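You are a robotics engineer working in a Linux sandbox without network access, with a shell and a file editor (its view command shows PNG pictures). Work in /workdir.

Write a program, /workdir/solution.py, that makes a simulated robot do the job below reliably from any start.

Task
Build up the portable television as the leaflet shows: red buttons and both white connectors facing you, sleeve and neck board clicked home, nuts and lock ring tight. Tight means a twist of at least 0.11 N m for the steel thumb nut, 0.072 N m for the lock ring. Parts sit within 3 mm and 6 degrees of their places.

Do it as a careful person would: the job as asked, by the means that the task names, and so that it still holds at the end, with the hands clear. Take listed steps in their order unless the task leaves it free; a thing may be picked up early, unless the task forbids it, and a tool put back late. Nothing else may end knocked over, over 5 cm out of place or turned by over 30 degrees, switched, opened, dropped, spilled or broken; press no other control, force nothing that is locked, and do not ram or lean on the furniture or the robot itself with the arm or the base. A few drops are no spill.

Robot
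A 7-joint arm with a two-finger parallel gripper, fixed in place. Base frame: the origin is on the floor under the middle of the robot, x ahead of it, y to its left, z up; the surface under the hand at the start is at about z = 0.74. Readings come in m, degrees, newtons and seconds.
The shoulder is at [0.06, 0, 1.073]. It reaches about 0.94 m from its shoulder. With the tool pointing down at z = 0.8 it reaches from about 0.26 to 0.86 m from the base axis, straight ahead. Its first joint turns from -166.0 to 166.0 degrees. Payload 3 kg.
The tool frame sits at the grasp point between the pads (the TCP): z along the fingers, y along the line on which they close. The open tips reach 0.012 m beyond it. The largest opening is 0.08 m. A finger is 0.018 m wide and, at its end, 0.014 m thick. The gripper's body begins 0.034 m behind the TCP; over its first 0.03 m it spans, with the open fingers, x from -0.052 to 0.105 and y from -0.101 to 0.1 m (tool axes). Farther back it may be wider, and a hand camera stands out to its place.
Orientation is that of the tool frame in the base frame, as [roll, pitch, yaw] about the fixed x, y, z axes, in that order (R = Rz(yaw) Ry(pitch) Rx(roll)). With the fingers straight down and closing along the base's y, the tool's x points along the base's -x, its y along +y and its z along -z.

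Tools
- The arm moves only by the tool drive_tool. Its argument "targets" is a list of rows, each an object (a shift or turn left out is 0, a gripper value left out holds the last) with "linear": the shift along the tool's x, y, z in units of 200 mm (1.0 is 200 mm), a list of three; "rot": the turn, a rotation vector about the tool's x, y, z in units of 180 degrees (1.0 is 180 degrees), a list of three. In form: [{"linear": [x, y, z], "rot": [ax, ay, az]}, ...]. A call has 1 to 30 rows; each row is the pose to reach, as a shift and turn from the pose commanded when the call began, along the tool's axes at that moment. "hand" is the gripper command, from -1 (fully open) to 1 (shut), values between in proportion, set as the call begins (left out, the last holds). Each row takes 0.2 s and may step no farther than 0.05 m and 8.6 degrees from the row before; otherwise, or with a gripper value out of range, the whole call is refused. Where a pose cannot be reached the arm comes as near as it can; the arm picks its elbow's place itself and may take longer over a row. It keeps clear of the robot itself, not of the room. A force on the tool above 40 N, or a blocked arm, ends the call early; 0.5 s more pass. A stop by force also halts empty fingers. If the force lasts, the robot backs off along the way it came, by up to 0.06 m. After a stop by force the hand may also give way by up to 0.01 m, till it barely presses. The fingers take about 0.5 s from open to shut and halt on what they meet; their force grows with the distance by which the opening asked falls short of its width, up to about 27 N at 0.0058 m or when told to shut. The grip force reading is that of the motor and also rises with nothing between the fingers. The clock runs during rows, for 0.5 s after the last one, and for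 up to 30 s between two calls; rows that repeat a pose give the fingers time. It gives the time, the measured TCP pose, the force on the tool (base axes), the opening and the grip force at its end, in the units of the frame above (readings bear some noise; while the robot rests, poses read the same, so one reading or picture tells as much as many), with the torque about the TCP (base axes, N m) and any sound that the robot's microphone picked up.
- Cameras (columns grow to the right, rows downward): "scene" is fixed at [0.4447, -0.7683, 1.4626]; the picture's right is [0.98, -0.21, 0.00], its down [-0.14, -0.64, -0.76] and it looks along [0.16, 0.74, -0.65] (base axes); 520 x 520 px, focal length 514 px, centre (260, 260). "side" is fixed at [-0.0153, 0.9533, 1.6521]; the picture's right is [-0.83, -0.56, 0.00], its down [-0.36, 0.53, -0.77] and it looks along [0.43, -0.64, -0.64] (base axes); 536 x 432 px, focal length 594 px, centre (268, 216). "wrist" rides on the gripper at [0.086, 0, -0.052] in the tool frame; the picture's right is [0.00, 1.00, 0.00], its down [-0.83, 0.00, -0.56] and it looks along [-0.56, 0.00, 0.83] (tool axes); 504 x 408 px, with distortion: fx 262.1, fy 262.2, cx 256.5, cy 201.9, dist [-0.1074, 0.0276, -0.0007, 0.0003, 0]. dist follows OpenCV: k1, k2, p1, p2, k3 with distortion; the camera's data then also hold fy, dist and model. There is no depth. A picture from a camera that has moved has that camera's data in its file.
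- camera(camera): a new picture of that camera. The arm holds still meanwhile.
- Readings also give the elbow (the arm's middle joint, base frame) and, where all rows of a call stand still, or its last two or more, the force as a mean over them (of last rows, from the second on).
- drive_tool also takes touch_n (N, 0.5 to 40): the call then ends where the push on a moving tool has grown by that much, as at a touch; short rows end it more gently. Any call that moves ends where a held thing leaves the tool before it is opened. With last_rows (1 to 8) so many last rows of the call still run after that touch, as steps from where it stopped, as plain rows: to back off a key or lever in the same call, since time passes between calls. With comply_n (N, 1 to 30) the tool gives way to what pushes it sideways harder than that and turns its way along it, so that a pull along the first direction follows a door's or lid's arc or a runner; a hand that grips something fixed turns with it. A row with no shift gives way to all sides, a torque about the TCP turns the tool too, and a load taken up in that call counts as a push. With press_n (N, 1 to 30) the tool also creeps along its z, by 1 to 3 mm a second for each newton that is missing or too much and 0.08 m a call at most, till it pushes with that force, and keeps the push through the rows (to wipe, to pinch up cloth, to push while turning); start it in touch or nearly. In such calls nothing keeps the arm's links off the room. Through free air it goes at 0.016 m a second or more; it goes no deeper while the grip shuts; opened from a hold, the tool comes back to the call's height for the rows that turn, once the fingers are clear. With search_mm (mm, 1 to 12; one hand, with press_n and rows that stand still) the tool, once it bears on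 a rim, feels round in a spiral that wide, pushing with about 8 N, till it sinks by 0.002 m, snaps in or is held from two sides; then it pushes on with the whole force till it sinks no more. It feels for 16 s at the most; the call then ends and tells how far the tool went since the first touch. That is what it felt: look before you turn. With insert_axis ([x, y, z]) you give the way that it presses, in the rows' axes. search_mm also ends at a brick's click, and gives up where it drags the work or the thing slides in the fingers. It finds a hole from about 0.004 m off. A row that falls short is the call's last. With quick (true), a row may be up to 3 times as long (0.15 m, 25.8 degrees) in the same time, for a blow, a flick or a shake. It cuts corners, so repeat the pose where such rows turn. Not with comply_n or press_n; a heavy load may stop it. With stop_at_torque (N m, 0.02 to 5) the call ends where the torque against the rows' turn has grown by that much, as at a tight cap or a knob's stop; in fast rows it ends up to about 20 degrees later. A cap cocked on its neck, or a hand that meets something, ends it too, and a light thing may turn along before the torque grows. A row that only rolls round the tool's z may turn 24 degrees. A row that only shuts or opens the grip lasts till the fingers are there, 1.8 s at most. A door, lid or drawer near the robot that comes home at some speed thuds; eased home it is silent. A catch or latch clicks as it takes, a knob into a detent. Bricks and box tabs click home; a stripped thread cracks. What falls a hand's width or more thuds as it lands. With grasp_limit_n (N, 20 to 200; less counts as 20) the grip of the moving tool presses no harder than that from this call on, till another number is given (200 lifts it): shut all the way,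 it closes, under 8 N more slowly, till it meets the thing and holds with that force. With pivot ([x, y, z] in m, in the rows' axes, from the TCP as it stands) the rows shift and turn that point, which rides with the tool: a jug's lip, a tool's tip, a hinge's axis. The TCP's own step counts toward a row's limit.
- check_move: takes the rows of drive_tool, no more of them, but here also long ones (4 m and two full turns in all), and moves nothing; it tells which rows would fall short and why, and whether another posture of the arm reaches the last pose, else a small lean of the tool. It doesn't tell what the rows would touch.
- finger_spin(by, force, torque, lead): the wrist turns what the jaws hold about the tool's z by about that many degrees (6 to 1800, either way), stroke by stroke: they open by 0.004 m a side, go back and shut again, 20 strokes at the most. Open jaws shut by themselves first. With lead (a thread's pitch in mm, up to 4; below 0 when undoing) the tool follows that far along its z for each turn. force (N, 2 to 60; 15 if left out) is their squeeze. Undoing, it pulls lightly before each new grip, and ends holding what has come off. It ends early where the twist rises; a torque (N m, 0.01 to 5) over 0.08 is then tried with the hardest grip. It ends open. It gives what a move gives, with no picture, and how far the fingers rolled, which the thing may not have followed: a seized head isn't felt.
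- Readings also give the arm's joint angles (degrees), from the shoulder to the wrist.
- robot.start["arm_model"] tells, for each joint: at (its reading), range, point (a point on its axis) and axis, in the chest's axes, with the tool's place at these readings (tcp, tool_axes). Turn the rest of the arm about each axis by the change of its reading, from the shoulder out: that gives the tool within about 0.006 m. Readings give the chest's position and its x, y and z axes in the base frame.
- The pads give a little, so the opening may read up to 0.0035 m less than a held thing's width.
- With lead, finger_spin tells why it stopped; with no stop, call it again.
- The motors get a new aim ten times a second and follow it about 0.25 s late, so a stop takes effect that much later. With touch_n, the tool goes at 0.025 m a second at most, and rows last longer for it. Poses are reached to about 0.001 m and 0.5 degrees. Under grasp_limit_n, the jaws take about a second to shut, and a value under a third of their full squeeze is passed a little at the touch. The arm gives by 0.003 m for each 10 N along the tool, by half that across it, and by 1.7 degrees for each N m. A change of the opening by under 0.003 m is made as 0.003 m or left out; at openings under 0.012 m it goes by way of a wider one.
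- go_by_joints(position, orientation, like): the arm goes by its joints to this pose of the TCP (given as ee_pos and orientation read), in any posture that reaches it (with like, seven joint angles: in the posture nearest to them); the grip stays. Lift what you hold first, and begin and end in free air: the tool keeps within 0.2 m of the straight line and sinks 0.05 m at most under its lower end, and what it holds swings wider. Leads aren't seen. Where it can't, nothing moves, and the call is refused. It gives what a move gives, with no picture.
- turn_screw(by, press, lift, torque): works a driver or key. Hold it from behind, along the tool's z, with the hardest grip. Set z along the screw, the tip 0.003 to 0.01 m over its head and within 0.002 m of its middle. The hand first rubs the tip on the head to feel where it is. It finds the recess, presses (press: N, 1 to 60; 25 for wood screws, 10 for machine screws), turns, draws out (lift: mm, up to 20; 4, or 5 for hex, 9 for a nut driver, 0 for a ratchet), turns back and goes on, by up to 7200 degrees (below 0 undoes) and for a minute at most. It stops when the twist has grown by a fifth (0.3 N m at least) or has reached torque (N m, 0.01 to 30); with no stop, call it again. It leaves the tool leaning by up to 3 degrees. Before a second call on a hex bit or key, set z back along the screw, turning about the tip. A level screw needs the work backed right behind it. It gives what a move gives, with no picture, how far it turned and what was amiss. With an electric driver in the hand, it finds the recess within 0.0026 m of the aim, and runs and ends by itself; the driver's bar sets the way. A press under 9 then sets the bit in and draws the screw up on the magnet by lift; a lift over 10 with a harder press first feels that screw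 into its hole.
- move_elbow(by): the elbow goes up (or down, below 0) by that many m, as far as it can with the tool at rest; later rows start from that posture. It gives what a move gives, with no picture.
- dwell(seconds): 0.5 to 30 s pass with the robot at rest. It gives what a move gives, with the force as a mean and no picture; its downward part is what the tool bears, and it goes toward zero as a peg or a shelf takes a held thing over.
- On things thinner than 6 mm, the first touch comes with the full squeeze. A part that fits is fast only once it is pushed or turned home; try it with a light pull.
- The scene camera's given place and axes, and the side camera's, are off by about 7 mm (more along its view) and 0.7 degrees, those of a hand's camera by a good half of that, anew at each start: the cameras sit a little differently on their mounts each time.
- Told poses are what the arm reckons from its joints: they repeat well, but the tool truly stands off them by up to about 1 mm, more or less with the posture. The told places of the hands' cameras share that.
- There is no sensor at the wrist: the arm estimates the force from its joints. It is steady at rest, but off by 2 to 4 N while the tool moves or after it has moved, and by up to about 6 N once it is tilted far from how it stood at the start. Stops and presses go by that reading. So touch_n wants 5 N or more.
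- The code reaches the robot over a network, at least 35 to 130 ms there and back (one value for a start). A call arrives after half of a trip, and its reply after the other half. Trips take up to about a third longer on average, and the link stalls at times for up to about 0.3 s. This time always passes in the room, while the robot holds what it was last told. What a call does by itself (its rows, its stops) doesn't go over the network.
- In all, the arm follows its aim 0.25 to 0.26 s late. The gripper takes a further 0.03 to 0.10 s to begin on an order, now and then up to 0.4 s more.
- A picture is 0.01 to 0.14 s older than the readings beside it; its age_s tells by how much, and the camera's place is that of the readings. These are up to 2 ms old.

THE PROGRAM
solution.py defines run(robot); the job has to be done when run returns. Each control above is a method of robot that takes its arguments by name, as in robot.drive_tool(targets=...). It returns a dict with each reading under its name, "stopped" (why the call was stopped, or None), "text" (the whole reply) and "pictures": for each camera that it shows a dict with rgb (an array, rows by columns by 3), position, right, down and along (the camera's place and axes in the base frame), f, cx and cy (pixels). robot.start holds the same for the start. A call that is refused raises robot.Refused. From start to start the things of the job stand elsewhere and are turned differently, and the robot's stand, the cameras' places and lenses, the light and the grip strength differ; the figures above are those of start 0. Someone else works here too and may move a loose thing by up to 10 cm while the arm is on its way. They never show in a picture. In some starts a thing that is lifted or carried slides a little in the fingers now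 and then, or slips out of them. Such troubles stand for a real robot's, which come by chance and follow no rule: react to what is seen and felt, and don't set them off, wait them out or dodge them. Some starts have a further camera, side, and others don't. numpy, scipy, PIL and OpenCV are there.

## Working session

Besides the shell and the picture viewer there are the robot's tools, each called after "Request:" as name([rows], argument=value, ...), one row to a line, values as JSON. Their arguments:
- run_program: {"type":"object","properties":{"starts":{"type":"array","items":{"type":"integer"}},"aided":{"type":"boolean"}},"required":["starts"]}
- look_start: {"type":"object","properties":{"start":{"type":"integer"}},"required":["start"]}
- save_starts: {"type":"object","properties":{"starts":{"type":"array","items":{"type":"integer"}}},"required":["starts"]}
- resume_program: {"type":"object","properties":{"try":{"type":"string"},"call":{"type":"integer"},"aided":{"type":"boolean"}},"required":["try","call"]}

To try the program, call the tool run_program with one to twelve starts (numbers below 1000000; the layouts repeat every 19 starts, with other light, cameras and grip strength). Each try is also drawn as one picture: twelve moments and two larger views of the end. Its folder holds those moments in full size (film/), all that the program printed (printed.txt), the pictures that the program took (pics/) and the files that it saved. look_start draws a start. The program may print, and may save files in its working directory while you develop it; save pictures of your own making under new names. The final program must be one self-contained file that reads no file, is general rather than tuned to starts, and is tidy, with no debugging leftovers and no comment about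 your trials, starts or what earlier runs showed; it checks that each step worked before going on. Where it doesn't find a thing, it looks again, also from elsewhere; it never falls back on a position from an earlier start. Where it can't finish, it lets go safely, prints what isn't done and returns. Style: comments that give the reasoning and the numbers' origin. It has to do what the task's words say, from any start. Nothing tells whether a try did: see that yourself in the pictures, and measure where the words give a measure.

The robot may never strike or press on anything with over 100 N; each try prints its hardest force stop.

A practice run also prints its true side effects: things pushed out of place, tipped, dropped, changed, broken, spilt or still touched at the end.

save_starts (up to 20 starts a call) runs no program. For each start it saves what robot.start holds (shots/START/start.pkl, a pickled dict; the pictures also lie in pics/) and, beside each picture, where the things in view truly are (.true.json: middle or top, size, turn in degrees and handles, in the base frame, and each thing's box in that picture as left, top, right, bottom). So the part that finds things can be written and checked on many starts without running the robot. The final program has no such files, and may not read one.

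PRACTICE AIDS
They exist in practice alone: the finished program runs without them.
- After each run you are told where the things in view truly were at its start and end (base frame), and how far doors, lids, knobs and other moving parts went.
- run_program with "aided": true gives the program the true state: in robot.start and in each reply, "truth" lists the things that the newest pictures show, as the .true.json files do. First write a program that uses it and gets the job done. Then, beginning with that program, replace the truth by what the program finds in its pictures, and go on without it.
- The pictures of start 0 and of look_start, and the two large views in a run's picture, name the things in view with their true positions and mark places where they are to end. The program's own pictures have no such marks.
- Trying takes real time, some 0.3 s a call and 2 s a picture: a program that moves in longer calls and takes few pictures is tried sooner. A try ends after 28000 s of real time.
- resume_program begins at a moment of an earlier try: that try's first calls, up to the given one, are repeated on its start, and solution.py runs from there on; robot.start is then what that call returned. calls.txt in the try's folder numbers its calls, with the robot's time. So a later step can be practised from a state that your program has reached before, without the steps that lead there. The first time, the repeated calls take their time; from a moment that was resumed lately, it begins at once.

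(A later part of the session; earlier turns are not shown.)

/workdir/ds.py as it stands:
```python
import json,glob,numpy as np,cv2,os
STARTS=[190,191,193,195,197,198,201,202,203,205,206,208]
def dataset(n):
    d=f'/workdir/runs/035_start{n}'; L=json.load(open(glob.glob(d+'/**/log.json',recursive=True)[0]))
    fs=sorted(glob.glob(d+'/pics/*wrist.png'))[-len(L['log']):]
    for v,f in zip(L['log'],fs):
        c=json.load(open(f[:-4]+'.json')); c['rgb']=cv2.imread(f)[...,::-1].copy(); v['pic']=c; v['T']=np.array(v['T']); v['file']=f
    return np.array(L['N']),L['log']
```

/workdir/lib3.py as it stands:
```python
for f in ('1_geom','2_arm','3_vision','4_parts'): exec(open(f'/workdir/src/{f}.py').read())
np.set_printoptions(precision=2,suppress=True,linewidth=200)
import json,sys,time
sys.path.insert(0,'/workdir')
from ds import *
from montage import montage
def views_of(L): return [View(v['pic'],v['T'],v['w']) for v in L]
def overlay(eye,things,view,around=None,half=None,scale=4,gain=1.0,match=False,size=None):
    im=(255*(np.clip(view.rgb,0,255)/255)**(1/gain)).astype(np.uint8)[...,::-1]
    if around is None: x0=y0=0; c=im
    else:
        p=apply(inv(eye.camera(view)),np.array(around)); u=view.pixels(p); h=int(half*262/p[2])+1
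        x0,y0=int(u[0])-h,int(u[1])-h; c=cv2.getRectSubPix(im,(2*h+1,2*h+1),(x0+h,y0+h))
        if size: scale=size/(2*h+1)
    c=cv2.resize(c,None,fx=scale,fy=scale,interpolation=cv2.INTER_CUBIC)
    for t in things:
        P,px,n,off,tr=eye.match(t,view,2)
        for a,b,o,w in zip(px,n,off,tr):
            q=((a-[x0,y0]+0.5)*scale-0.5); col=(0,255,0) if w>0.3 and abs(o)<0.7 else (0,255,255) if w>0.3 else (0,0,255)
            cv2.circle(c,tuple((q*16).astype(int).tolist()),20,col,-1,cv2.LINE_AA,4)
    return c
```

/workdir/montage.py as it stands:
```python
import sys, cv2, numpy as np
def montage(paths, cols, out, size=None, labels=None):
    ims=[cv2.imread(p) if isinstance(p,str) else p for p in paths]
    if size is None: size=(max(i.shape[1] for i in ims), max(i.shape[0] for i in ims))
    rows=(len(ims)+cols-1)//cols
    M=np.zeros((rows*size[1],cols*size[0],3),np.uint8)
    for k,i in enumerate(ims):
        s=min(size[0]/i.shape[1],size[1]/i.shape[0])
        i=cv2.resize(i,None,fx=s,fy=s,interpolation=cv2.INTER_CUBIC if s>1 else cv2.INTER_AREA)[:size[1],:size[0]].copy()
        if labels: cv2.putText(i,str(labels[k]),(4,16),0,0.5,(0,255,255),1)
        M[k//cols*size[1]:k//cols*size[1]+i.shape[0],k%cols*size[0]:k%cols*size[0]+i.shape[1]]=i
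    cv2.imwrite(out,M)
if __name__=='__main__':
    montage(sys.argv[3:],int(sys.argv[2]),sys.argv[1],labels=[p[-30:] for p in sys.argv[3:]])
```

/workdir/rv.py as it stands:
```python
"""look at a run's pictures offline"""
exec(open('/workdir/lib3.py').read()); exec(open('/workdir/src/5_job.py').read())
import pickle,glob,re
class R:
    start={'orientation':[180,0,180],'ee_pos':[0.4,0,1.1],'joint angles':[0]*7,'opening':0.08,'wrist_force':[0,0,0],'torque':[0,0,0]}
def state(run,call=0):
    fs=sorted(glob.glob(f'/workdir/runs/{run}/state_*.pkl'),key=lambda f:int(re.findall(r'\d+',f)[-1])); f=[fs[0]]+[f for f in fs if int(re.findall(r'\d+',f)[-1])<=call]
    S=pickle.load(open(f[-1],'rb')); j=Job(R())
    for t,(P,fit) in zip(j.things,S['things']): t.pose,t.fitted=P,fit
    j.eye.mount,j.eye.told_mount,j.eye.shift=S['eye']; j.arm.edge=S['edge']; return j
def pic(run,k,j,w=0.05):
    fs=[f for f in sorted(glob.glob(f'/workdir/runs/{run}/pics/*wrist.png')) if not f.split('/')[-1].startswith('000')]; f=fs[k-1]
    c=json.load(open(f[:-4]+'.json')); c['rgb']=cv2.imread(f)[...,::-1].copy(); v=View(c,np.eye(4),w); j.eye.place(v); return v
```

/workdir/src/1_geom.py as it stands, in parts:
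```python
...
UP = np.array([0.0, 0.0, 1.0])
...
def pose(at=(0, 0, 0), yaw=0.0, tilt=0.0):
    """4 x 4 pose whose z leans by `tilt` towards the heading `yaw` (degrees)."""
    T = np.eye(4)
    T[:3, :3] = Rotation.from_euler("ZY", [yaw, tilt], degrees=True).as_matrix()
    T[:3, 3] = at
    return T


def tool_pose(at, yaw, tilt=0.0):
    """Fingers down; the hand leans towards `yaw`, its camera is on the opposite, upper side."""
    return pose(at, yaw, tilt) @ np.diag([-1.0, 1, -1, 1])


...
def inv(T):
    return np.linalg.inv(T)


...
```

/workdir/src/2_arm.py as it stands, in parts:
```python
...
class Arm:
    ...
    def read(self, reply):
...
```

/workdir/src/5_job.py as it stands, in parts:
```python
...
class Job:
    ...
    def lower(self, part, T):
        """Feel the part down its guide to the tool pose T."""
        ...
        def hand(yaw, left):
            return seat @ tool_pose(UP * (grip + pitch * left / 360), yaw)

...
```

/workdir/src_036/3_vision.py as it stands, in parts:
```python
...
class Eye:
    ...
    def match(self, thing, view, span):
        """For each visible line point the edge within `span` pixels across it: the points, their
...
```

Request:
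run_program(starts=[1900,1901,1906,1910], aided=true)

```text
start 1900: the program ran to its end; ended at 1086 s after 667 calls; force stops 0; side effects: none; picture: runs/039_start1900/film.png
truly, at the start (base frame, m): oval speaker middle [0.758, 0.3, 0.754], turned -81.0 degrees; button board middle [0.711, -0.22, 0.768], turned -90.0 degrees; degaussing loop middle [0.551, 0.369, 0.744], turned 49.0 degrees; deflection yoke middle [0.737, 0.441, 0.766], turned 73.0 degrees; yoke clamp middle [0.773, -0.203, 0.745], turned -97.0 degrees; purity ring middle [0.635, -0.26, 0.761], turned -90.0 degrees; purity ring middle [0.555, -0.19, 0.761], turned -90.0 degrees; four-pole ring middle [0.555, -0.33, 0.761], turned -90.0 degrees; four-pole ring middle [0.635, -0.19, 0.761], turned -90.0 degrees; six-pole ring middle [0.555, -0.26, 0.761], turned -90.0 degrees; six-pole ring middle [0.635, -0.33, 0.761], turned -90.0 degrees; steel thumb nut middle [0.757, 0.031, 0.748], turned 20.0 degrees; steel thumb nut middle [0.754, 0.179, 0.748], turned 60.0 degrees; magnet sleeve middle [0.764, -0.267, 0.755], turned 172.0 degrees; lock ring middle [0.559, -0.402, 0.745], turned -115.0 degrees; neck board middle [0.868, 0.206, 0.751], turned -75.0 degrees
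truly, at the end (base frame, m): oval speaker middle [0.625, -0.075, 0.766], turned -90.0 degrees; button board middle [0.529, 0.071, 0.764], turned -90.0 degrees; degaussing loop middle [0.623, 0.066, 0.791], turned -91.0 degrees; deflection yoke middle [0.625, 0.07, 0.888], turned -90.0 degrees; yoke clamp middle [0.625, 0.066, 0.907], turned -94.0 degrees; purity ring middle [0.624, 0.07, 0.92], turned -90.0 degrees; purity ring middle [0.625, 0.07, 0.922], turned -90.0 degrees; four-pole ring middle [0.625, 0.07, 0.928], turned -90.0 degrees; four-pole ring middle [0.625, 0.07, 0.925], turned -90.0 degrees; six-pole ring middle [0.625, 0.07, 0.933], turned -90.0 degrees; six-pole ring middle [0.625, 0.07, 0.931], turned -90.0 degrees; steel thumb nut middle [0.574, -0.075, 0.762], turned 54.0 degrees; steel thumb nut middle [0.674, -0.075, 0.762], turned 159.0 degrees; magnet sleeve middle [0.625, 0.07, 0.929], turned -99.0 degrees; lock ring middle [0.625, 0.07, 0.94], turned -72.0 degrees; neck board middle [0.625, 0.07, 0.973], turned -90.0 degrees
end 1086 s, 71 pictures

start 1901: the program ran to its end; ended at 644 s after 350 calls; force stops 0; side effects: none; picture: runs/039_start1901/film.png
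truly, at the start (base frame, m): oval speaker middle [0.622, 0.203, 0.754], turned -97.0 degrees; button board middle [0.711, -0.27, 0.768], turned -90.0 degrees; degaussing loop middle [0.704, 0.383, 0.744], turned 26.0 degrees; deflection yoke middle [0.909, 0.215, 0.766], turned 61.0 degrees; yoke clamp middle [0.779, -0.422, 0.745], turned 89.0 degrees; purity ring middle [0.636, -0.311, 0.761], turned -90.0 degrees; purity ring middle [0.555, -0.24, 0.761], turned -90.0 degrees; four-pole ring middle [0.555, -0.38, 0.761], turned -90.0 degrees; four-pole ring middle [0.635, -0.24, 0.761], turned -90.0 degrees; six-pole ring middle [0.555, -0.31, 0.761], turned -90.0 degrees; six-pole ring middle [0.635, -0.38, 0.761], turned -90.0 degrees; steel thumb nut middle [0.842, 0.038, 0.748], turned 18.0 degrees; steel thumb nut middle [0.798, -0.081, 0.748], turned -121.0 degrees; magnet sleeve middle [0.774, -0.166, 0.755], turned -46.0 degrees; lock ring middle [0.421, -0.447, 0.745], turned -99.0 degrees; neck board middle [0.79, 0.155, 0.751], turned 25.0 degrees
truly, at the end (base frame, m): oval speaker middle [0.624, -0.125, 0.766], turned -90.0 degrees; button board middle [0.529, 0.02, 0.764], turned -90.0 degrees; degaussing loop middle [0.704, 0.383, 0.744], turned 26.0 degrees; deflection yoke middle [0.909, 0.215, 0.766], turned 61.0 degrees; yoke clamp middle [0.779, -0.422, 0.745], turned 89.0 degrees; purity ring middle [0.636, -0.311, 0.761], turned -90.0 degrees; purity ring middle [0.555, -0.24, 0.761], turned -90.0 degrees; four-pole ring middle [0.555, -0.38, 0.761], turned -90.0 degrees; four-pole ring middle [0.635, -0.24, 0.761], turned -90.0 degrees; six-pole ring middle [0.555, -0.31, 0.761], turned -90.0 degrees; six-pole ring middle [0.635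, -0.38, 0.761], turned -90.0 degrees; steel thumb nut middle [0.576, -0.074, 0.753], turned 96.0 degrees; steel thumb nut middle [0.798, -0.081, 0.748], turned -121.0 degrees; magnet sleeve middle [0.774, -0.166, 0.755], turned -46.0 degrees; lock ring middle [0.421, -0.447, 0.745], turned -99.0 degrees; neck board middle [0.79, 0.155, 0.751], turned 25.0 degrees
speaker: it slipped from the fingers
thumb nut: it is not on its thread
thumb nut: the hand cannot get at it
thumb nut: the hand cannot get at it
thumb nut: the hand cannot get at it
thumb nut: the hand cannot get at it
end 644 s, 95 pictures

start 1906: the program ran to its end; ended at 1091 s after 693 calls; force stops 0; side effects: none; picture: runs/039_start1906/film.png
truly, at the start (base frame, m): oval speaker middle [0.919, 0.053, 0.754], turned -166.0 degrees; button board middle [0.711, -0.37, 0.768], turned -90.0 degrees; degaussing loop middle [0.531, 0.168, 0.744], turned -95.0 degrees; deflection yoke middle [0.747, 0.208, 0.766], turned -166.0 degrees; yoke clamp middle [0.778, -0.287, 0.745], turned -78.0 degrees; purity ring middle [0.635, -0.41, 0.761], turned -90.0 degrees; purity ring middle [0.555, -0.34, 0.761], turned -90.0 degrees; four-pole ring middle [0.555, -0.48, 0.761], turned -90.0 degrees; four-pole ring middle [0.635, -0.34, 0.761], turned -90.0 degrees; six-pole ring middle [0.555, -0.41, 0.761], turned -90.0 degrees; six-pole ring middle [0.635, -0.48, 0.761], turned -90.0 degrees; steel thumb nut middle [0.474, -0.24, 0.748], turned -157.0 degrees; steel thumb nut middle [0.776, -0.142, 0.748], turned -161.0 degrees; magnet sleeve middle [0.788, -0.45, 0.755], turned -110.0 degrees; lock ring middle [0.61, -0.564, 0.745], turned 23.0 degrees; neck board middle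 [0.824, 0.061, 0.751], turned 180.0 degrees
truly, at the end (base frame, m): oval speaker middle [0.626, -0.225, 0.766], turned 90.0 degrees; button board middle [0.53, -0.08, 0.764], turned -90.0 degrees; degaussing loop middle [0.623, -0.083, 0.791], turned -91.0 degrees; deflection yoke middle [0.626, -0.08, 0.888], turned -90.0 degrees; yoke clamp middle [0.627, -0.083, 0.907], turned -89.0 degrees; purity ring middle [0.626, -0.08, 0.92], turned -90.0 degrees; purity ring middle [0.625, -0.081, 0.922], turned -90.0 degrees; four-pole ring middle [0.625, -0.08, 0.925], turned -91.0 degrees; four-pole ring middle [0.625, -0.08, 0.928], turned -90.0 degrees; six-pole ring middle [0.625, -0.08, 0.933], turned -90.0 degrees; six-pole ring middle [0.625, -0.08, 0.931], turned -90.0 degrees; steel thumb nut middle [0.675, -0.225, 0.762], turned -103.0 degrees; steel thumb nut middle [0.575, -0.225, 0.762], turned -72.0 degrees; magnet sleeve middle [0.625, -0.08, 0.929], turned 145.0 degrees; lock ring middle [0.625, -0.08, 0.94], turned 51.0 degrees; neck board middle [0.625, -0.08, 0.973], turned -90.0 degrees
speaker: it is not where it was
end 1090 s, 84 pictures

start 1910: the program ran to its end; ended at 927 s after 643 calls; force stops 0; side effects: none; picture: runs/039_start1910/film.png
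truly, at the start (base frame, m): oval speaker middle [0.715, 0.2, 0.754], turned 64.0 degrees; button board middle [0.711, -0.37, 0.768], turned -90.0 degrees; degaussing loop middle [0.493, 0.204, 0.744], turned 48.0 degrees; deflection yoke middle [0.894, 0.205, 0.766], turned -105.0 degrees; yoke clamp middle [0.777, -0.323, 0.745], turned -65.0 degrees; purity ring middle [0.635, -0.41, 0.761], turned -90.0 degrees; purity ring middle [0.555, -0.34, 0.761], turned -90.0 degrees; four-pole ring middle [0.555, -0.48, 0.761], turned -90.0 degrees; four-pole ring middle [0.635, -0.34, 0.761], turned -90.0 degrees; six-pole ring middle [0.555, -0.41, 0.761], turned -90.0 degrees; six-pole ring middle [0.635, -0.48, 0.761], turned -90.0 degrees; steel thumb nut middle [0.493, -0.372, 0.748], turned -171.0 degrees; steel thumb nut middle [0.787, -0.032, 0.748], turned 44.0 degrees; magnet sleeve middle [0.763, -0.42, 0.755], turned 57.0 degrees; lock ring middle [0.56, -0.546, 0.745], turned 105.0 degrees; neck board middle [0.82, 0.085, 0.751], turned -72.0 degrees
truly, at the end (base frame, m): oval speaker middle [0.624, -0.225, 0.766], turned 90.0 degrees; button board middle [0.529, -0.08, 0.764], turned -90.0 degrees; degaussing loop middle [0.624, -0.079, 0.784], turned -90.0 degrees; deflection yoke middle [0.625, -0.08, 0.888], turned -90.0 degrees; yoke clamp middle [0.626, -0.084, 0.907], turned -90.0 degrees; purity ring middle [0.625, -0.08, 0.92], turned -90.0 degrees; purity ring middle [0.625, -0.08, 0.922], turned -90.0 degrees; four-pole ring middle [0.625, -0.08, 0.925], turned -91.0 degrees; four-pole ring middle [0.625, -0.08, 0.928], turned -91.0 degrees; six-pole ring middle [0.625, -0.08, 0.933], turned -91.0 degrees; six-pole ring middle [0.625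, -0.08, 0.931], turned -91.0 degrees; steel thumb nut middle [0.675, -0.225, 0.762], turned -90.0 degrees; steel thumb nut middle [0.575, -0.225, 0.762], turned 173.0 degrees; magnet sleeve middle [0.625, -0.08, 0.929], turned -107.0 degrees; lock ring middle [0.625, -0.08, 0.94], turned 136.0 degrees; neck board middle [0.625, -0.08, 0.973], turned -90.0 degrees
end 927 s, 69 pictures
```

```bash
cd /workdir && cat > an.py <<'E'
"""anomalies of a run, compactly"""
import sys,re,glob
import numpy as np
def nums(s): return [float(x) for x in re.findall(r'-?\d+\.?\d*',s)]
for d in sorted(glob.glob(f'/workdir/runs/{sys.argv[1]}*')):
    print('==',d.split('/')[-1]); cur=''; out=[]; catches=0; low={}; stage=''
    for l in open(d+'/log.txt'):
        l=re.sub(r' +',' ',l.rstrip()).replace('[ ','[').replace(' ]',']').replace('-0. ','0 ').replace('0. ','0 ').replace('0.]','0]').replace('drive_tool ','').replace("stopped in row ","r")
        head,_,b=l.partition('] '); head=head[1:].rsplit(' ',1)[0]
        say=lambda x: print(' ',head,cur[:6],x[:135])
        if b.startswith('> mount'): cur=b[8:]; catches=0; stage='pick'
        elif b.startswith('> put_down'): pass
        elif b.startswith('!!') and 'mount' in b or b.startswith('!! surv') or b.startswith('!! put'): say(b)
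        elif b.startswith('*'):
            if 'touch' in b and 'limit' not in b: catches+=1
            elif 'snap' in b or 'rose to the torque' in b: pass
            else: say(b)
        elif b.startswith('< lower'):
            if catches>2: say('catches %d %s'%(catches,b))
        elif b.startswith('< grip'): catches=0
        elif b.startswith(('track','fit','END')):
            m=re.match(r'(track|fit|END) ([a-z ]+?) (?:(\d+) )?(?:(\d\.\d\d) \[(.*?)\])? ?(?:true \[(.*?)\] yaw (\S+) tilt (\S+))?$',b)
            if not m: continue
            kind,name,n,s,x,t,yaw,tilt=m.groups(); x=np.array(nums(x or '0 0 0 0 0 0')); t=np.array(nums(t or '0 0 0'))
            if name in('television','peg board','leaflet','tray'):
                if name=='television' and n=='4' and np.abs(x).max()>0.7: say(b)
                continue
            bad=np.abs(t).max()>(2.2 if 'loop' not in name or kind=='END' else 4) or abs(float(yaw or 0))>3 or float(tilt or 0)>2.5
            if kind!='END': bad|=float(s)<0.3 or (kind=='fit' and np.abs(x).max()>2.5)
            if bad: say(b)
        elif not l.startswith('['): print(l[:150])
E
python3 an.py 039
```

```text
== 039_start1900
  356 p33 degaus fit degaussing loop 4 0.53 [0.5 1.6 -1.2 -1.2 0.4 -0.1] true [-1.7 -4.8 -3.] yaw 0 tilt 4
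  410 p39 clamp track clamp 0.67 [-1.3 -0.6 0 0 0 2.9] true [-0.7 -0.9 0] yaw -12 tilt 0
  419 p40 clamp track clamp 0.48 [-0.3 0 0 0 0 0.6] true [0.3 -1.3 -0.2] yaw -11 tilt 0
  425 p41 clamp fit clamp 1 0.51 [0.2 0.5 -0.2 -0.1 1. -0.8] true [0.5 0.2 0] yaw -4 tilt 0
  667 p71 neck b END degaussing loop true [-1.7 -4.8 -3.] yaw -1 tilt 4
  667 p71 neck b END clamp true [0.5 -0.8 0] yaw -4 tilt 0
== 039_start1901
  73 p18 speake * ['r4: the held thing left the tool'] [622.2 203.8 956.8] [-0.3 -1.2 -0.7]
  73 p18 speake !! mount it slipped from the fingers
  154 p37 thumb  track thumb nut 0.34 [-4.1 0 0 0 0 0] true [-0.4 -4.3 1.1] yaw 0 tilt 0
  161 p37 thumb  !! mount it is not on its thread
  207 p51 thumb  !! mount the hand cannot get at it
  252 p65 thumb  !! mount the hand cannot get at it
  297 p79 thumb  !! mount the hand cannot get at it
  342 p93 thumb  !! mount the hand cannot get at it
== 039_start1906
  67 p18 speake track speaker 0.06 [2.3 5. 0 0 0 0.7] true [-56.6 47.4 0] yaw 6 tilt 0
  67 p18 speake !! mount it is not where it was
  401 p48 degaus fit degaussing loop 4 0.48 [0.2 1.6 -1.9 -1.2 -0.4 -0.1] true [-2.4 -4.2 -3.] yaw -1 tilt 4
  678 p81 neck b catches 3 < lower w 50.7 F [-0.4 0.4 3.7] yaw 90 tilt 0 foot [0.3 0.7 223.3]
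  693 p84 neck b END degaussing loop true [-2.4 -3.2 -3.] yaw -1 tilt 4
== 039_start1910
  329 p32 degaus fit degaussing loop 4 0.49 [-0.6 1. -1.7 0.2 -3.3 0.3] true [-0.7 2.1 -2.] yaw 0 tilt 0
  431 p42 sleeve catches 6 < lower w 27.7 F [0.3 0.8 3.6] yaw 120 tilt 0 foot [-0.6 1.7 174.6]
```

```bash
cd /workdir && grep -n "def overlay" -A12 lib3.py && cat > tmp/t4.py <<'E'
exec(open('/workdir/rv.py').read())
rows=[]
for run,call,p in (('039_start1900',360,33),('039_start1910',335,32)):
    j=state(run,call); ims=[]
    for k in (p-3,p-2,p-1):
        v=pic(run,k,j,0.022); ims.append(v.rgb[...,::-1].astype(np.uint8))
    rows.append(np.hstack(ims))
cv2.imwrite('tmp/o.png',np.vstack(rows))
E
python3 tmp/t4.py
```

```text
8:def overlay(eye,things,view,around=None,half=None,scale=4,gain=1.0,match=False,size=None):
9-    im=(255*(np.clip(view.rgb,0,255)/255)**(1/gain)).astype(np.uint8)[...,::-1]
10-    if around is None: x0=y0=0; c=im
11-    else:
12-        p=apply(inv(eye.camera(view)),np.array(around)); u=view.pixels(p); h=int(half*262/p[2])+1
13-        x0,y0=int(u[0])-h,int(u[1])-h; c=cv2.getRectSubPix(im,(2*h+1,2*h+1),(x0+h,y0+h))
14-        if size: scale=size/(2*h+1)
15-    c=cv2.resize(c,None,fx=scale,fy=scale,interpolation=cv2.INTER_CUBIC)
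16-    for t in things:
17-        P,px,n,off,tr=eye.match(t,view,2)
18-        for a,b,o,w in zip(px,n,off,tr):
19-            q=((a-[x0,y0]+0.5)*scale-0.5); col=(0,255,0) if w>0.3 and abs(o)<0.7 else (0,255,255) if w>0.3 else (0,0,255)
20-            cv2.circle(c,tuple((q*16).astype(int).tolist()),20,col,-1,cv2.LINE_AA,4)
```

View /workdir/tmp/o.png

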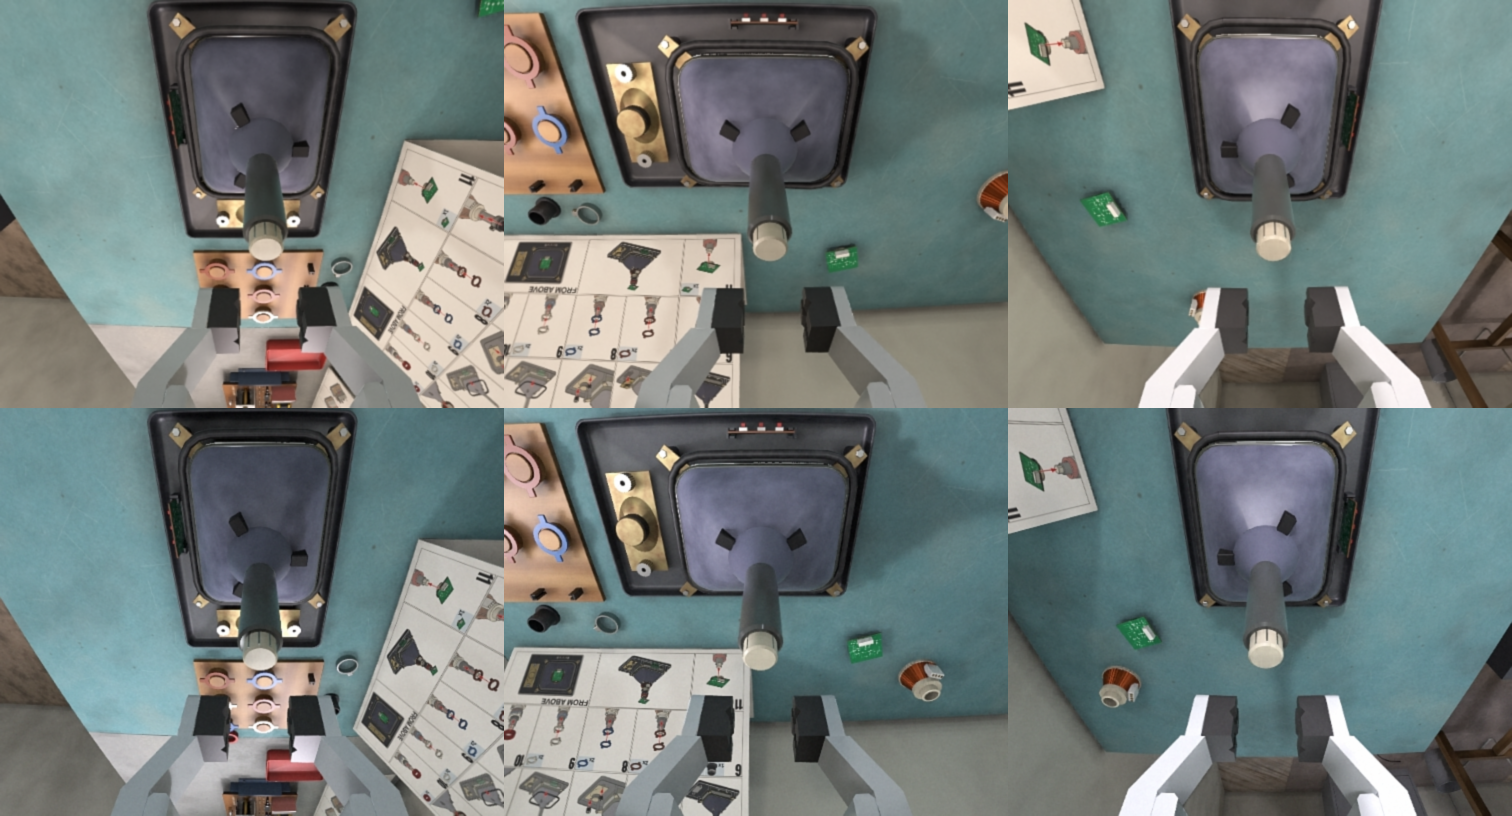

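```bash
cd /workdir && cat > st.py <<'E'
import sys,re,glob,collections
import numpy as np
def nums(s): return [float(x) for x in re.findall(r'-?\d+\.?\d*',s)]
S=collections.defaultdict(list)
for d in sorted(sum((glob.glob(f'/workdir/runs/{r}*') for r in sys.argv[2:]),[])):
    held=False
    for l in open(d+'/log.txt'):
        if '< grip' in l: held=True
        if '> mount' in l or 'put_down' in l: held=False
        m=re.search(r'(track|fit) ([a-z ]+?) (?:(\d+) )?(\d\.\d\d) \[(.*?)\] true \[(.*?)\] yaw (\S+)',l)
        if m:
            kind='check' if m[1]=='fit' else 'hand' if held else 'see'; x,t=nums(m[5]),nums(m[6])
            S[kind,m[2].split()[-1] if 'ring' in m[2] and 'lock' not in m[2] else m[2]].append('%s:%.1f/%.1f'%(m[4][1:],x[0] if kind=='hand' else np.hypot(*x[:2]),np.hypot(*t[:2]))+('' if kind!='check' else '/z%.1f/t%.0f'%(x[2],np.hypot(*x[3:5]))))
        m=re.search(r'< lower.*foot \[(.*?)\]',l)
        if '> mount' in l: cur=l.split('mount ')[1].strip()
        if m: S['low',cur if 'ring' not in cur or 'lock' in cur else 'ring'].append('%.1f'%nums(m[1])[2])
for (k,n),v in sorted(S.items()):
    if k in sys.argv[1]: print(k,n,*v[:12])
E
python3 st.py hand,low,check 039
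```

```text
check button board .40:0.4/0.3/z0.5/t1 .42:0.3/0.4/z0.5/t0 .41:0.4/0.6/z0.6/t1 .41:0.1/0.9/z0.3/t1
check clamp .51:0.5/0.5/z-0.2/t1 .31:0.6/0.6/z-0.0/t1 .37:0.6/1.7/z0.1/t1
check degaussing loop .53:1.7/5.1/z-1.2/t1 .48:1.6/4.8/z-1.9/t1 .49:1.2/2.2/z-1.7/t3
check lock ring .55:0.1/0.9/z0.1/t1 .57:0.3/0.4/z-0.4/t0 .56:0.1/1.1/z-0.1/t1
check neck board .58:0.1/0.9/z0.6/t0 .61:0.4/0.4/z0.4/t1 .74:0.0/1.1/z0.2/t0
check ring .45:0.1/1.1/z0.3/t1 .51:0.4/0.9/z0.1/t0 .55:0.4/0.9/z0.1/t0 .60:0.4/0.4/z-0.1/t0 .59:0.5/1.1/z0.1/t0 .64:0.2/0.9/z-0.1/t0 .51:0.4/0.4/z0.4/t1 .52:0.4/1.3/z0.2/t0 .52:0.4/0.4/z-0.3/t1 .57:0.3/0.4/z-0.2/t0 .61:0.2/0.4/z-0.1/t0 .63:0.2/0.4/z-0.5/t0
check sleeve .57:0.1/0.9/z0.6/t1 .47:0.4/0.4/z0.3/t1 .51:0.4/1.1/z0.5/t1
check speaker .66:0.1/0.7/z0.7/t0 .65:1.3/1.6/z0.5/t0 .68:0.5/0.7/z0.6/t0 .67:0.4/1.3/z0.4/t0
check thumb nut .45:0.4/0.4/z0.9/t0 .66:0.4/1.4/z1.5/t0 .47:0.1/0.4/z0.8/t0 .65:0.3/0.5/z0.9/t0 .43:0.1/1.2/z0.9/t0 .56:0.3/1.3/z0.4/t1
check yoke .58:0.2/0.9/z0.1/t0 .56:0.8/0.6/z-0.0/t0 .55:0.5/1.7/z-0.9/t0
hand button board .57:-0.4/1.0 .46:-0.6/1.0 .46:0.9/0.4 .50:-1.1/1.1
hand clamp .48:-0.3/1.3 .60:-0.8/0.9 .52:-0.9/1.8
hand degaussing loop .62:2.1/1.8 .60:-2.7/2.7 .65:-0.5/1.5
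hand lock ring .37:-0.7/2.3 .44:-0.3/2.1 .34:-0.6/1.5
hand neck board .56:-0.4/0.6 .64:-0.7/1.0 .72:-0.9/1.3
hand ring .53:-0.7/1.1 .51:-0.5/0.8 .46:-0.9/1.7 .53:-0.4/1.1 .50:-0.5/0.6 .50:-0.4/0.9 .49:-1.0/1.0 .55:-0.5/1.2 .53:-0.6/1.1 .52:-0.6/1.5 .49:-1.2/0.7 .55:-0.1/0.6
hand sleeve .47:-1.4/2.4 .55:-0.3/1.1 .46:-2.0/1.7
hand speaker .60:0.2/0.2 .54:-1.0/1.2 .72:0.3/0.6 .58:0.3/0.9
hand thumb nut .49:-1.4/2.6 .45:-0.4/1.7 .34:-4.1/4.3 .47:-0.8/1.6 .52:-0.4/1.3 .43:-1.2/1.3 .46:-2.0/1.4
hand yoke .53:-0.0/0.8 .55:0.0/0.4 .60:-0.5/0.6
low button board 13.7 14.0 13.7 13.9
low clamp 184.0 184.3 184.0
low lock ring 199.4 199.2 198.8
low neck board 223.4 223.3 223.7
low ring 192.9 193.0 193.1 192.9 192.7 194.3 192.5 192.9 192.4 192.2 192.8 195.0
low sleeve 174.8 175.2 174.6
low speaker 12.5 12.2 12.3 12.0
low thumb nut 18.4 19.3 19.0 18.4 19.0 18.5 19.7
low yoke 143.6 143.9 143.7
```

```bash
cd /workdir && grep -h -E "track (thumb|clamp|sleeve)" runs/039_start190[01]/log.txt | cut -c1-75 | tr -s ' ' && cat > tmp/t4.py <<'E'
exec(open('/workdir/rv.py').read())
ims=[]
for run,p,c,h in (('039_start1901',37,(256,250),60),('039_start1900',22,(256,250),60),('039_start1900',39,(256,190),60),('039_start1900',40,(256,230),75)):
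    j=state(run,400); v=pic(run,p,j,0.017); im=v.rgb[c[1]-h:c[1]+h,c[0]-h:c[0]+h,::-1].astype(np.uint8); ims.append(cv2.resize(im,(380,380),interpolation=cv2.INTER_CUBIC))
cv2.imwrite('tmp/o.png',np.hstack(ims))
E
python3 tmp/t4.py
```

```text
[87 p21 150s] track thumb nut 0.66 [ 0.1 -0.1 0. 0. 0. 0. ] true [
[103 p22 172s] track thumb nut 0.68 [ 0.1 0.3 0. -0. 0. -0. ] true 
[112 p23 183s] track thumb nut 0.49 [-1.4 -0. -0. 0. 0. 0. ] true 
[215 p25 393s] track thumb nut 0.74 [ 0.1 -0.3 0. 0. 0. 0. ] true 
[224 p26 408s] track thumb nut 0.45 [-0.4 0. 0. 0. -0. 0. ] true 
[395 p38 698s] track clamp 0.80 [ 1.3 -1.2 0. 0. 0. -1.5] true [-0.
[410 p39 716s] track clamp 0.67 [-1.3 -0.6 0. -0. -0. 2.9] true [-0.
[419 p40 727s] track clamp 0.48 [-0.3 -0. 0. -0. -0. 0.6] true [ 0.
[430 p42 743s] track sleeve 0.64 [-0.1 0.2 0. 0. 0. 0. ] true [-0
[439 p43 754s] track sleeve 0.47 [-1.4 0.2 0. -0. -0. -0. ] true [-2
[144 p36 255s] track thumb nut 0.71 [-0.4 0.9 0. 0. 0. 0. ] true 
[154 p37 269s] track thumb nut 0.34 [-4.1 0. 0. -0. 0. 0. ] true 
```

View /workdir/tmp/o.png

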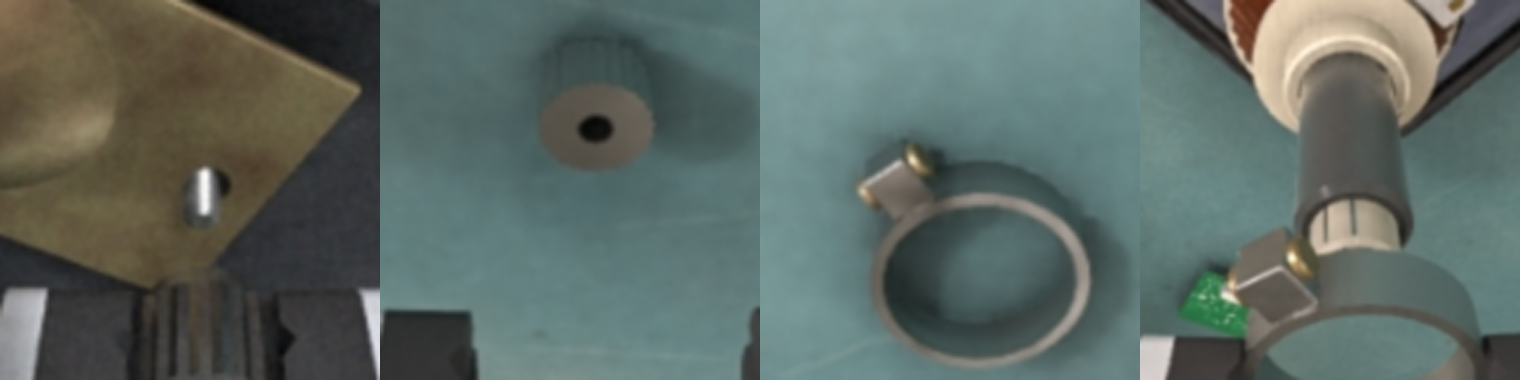

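```bash
cd /workdir && cat > tmp/t4.py <<'E'
exec(open('/workdir/rv.py').read())
ims=[]
for run,p,k,w in (('039_start1901',37,2,.0166),('039_start1900',23,2,.0166),('039_start1900',26,2,.0166),('039_start1900',43,7,.0275)):
    j=state(run,400); v=pic(run,p,j,w); part=j.parts[k]; part.pose=v.hand.pose@inv(tool_pose(UP*part.grip,0)); j.things[:]=[part]
    im=overlay(j.eye,[part],v,around=v.hand.pose[:3,3],half=0.026,size=380,gain=1.5); ims.append(cv2.resize(im,(380,380)))
cv2.imwrite('tmp/o.png',np.hstack(ims))
E
python3 tmp/t4.py
```

```text
(no output)
```

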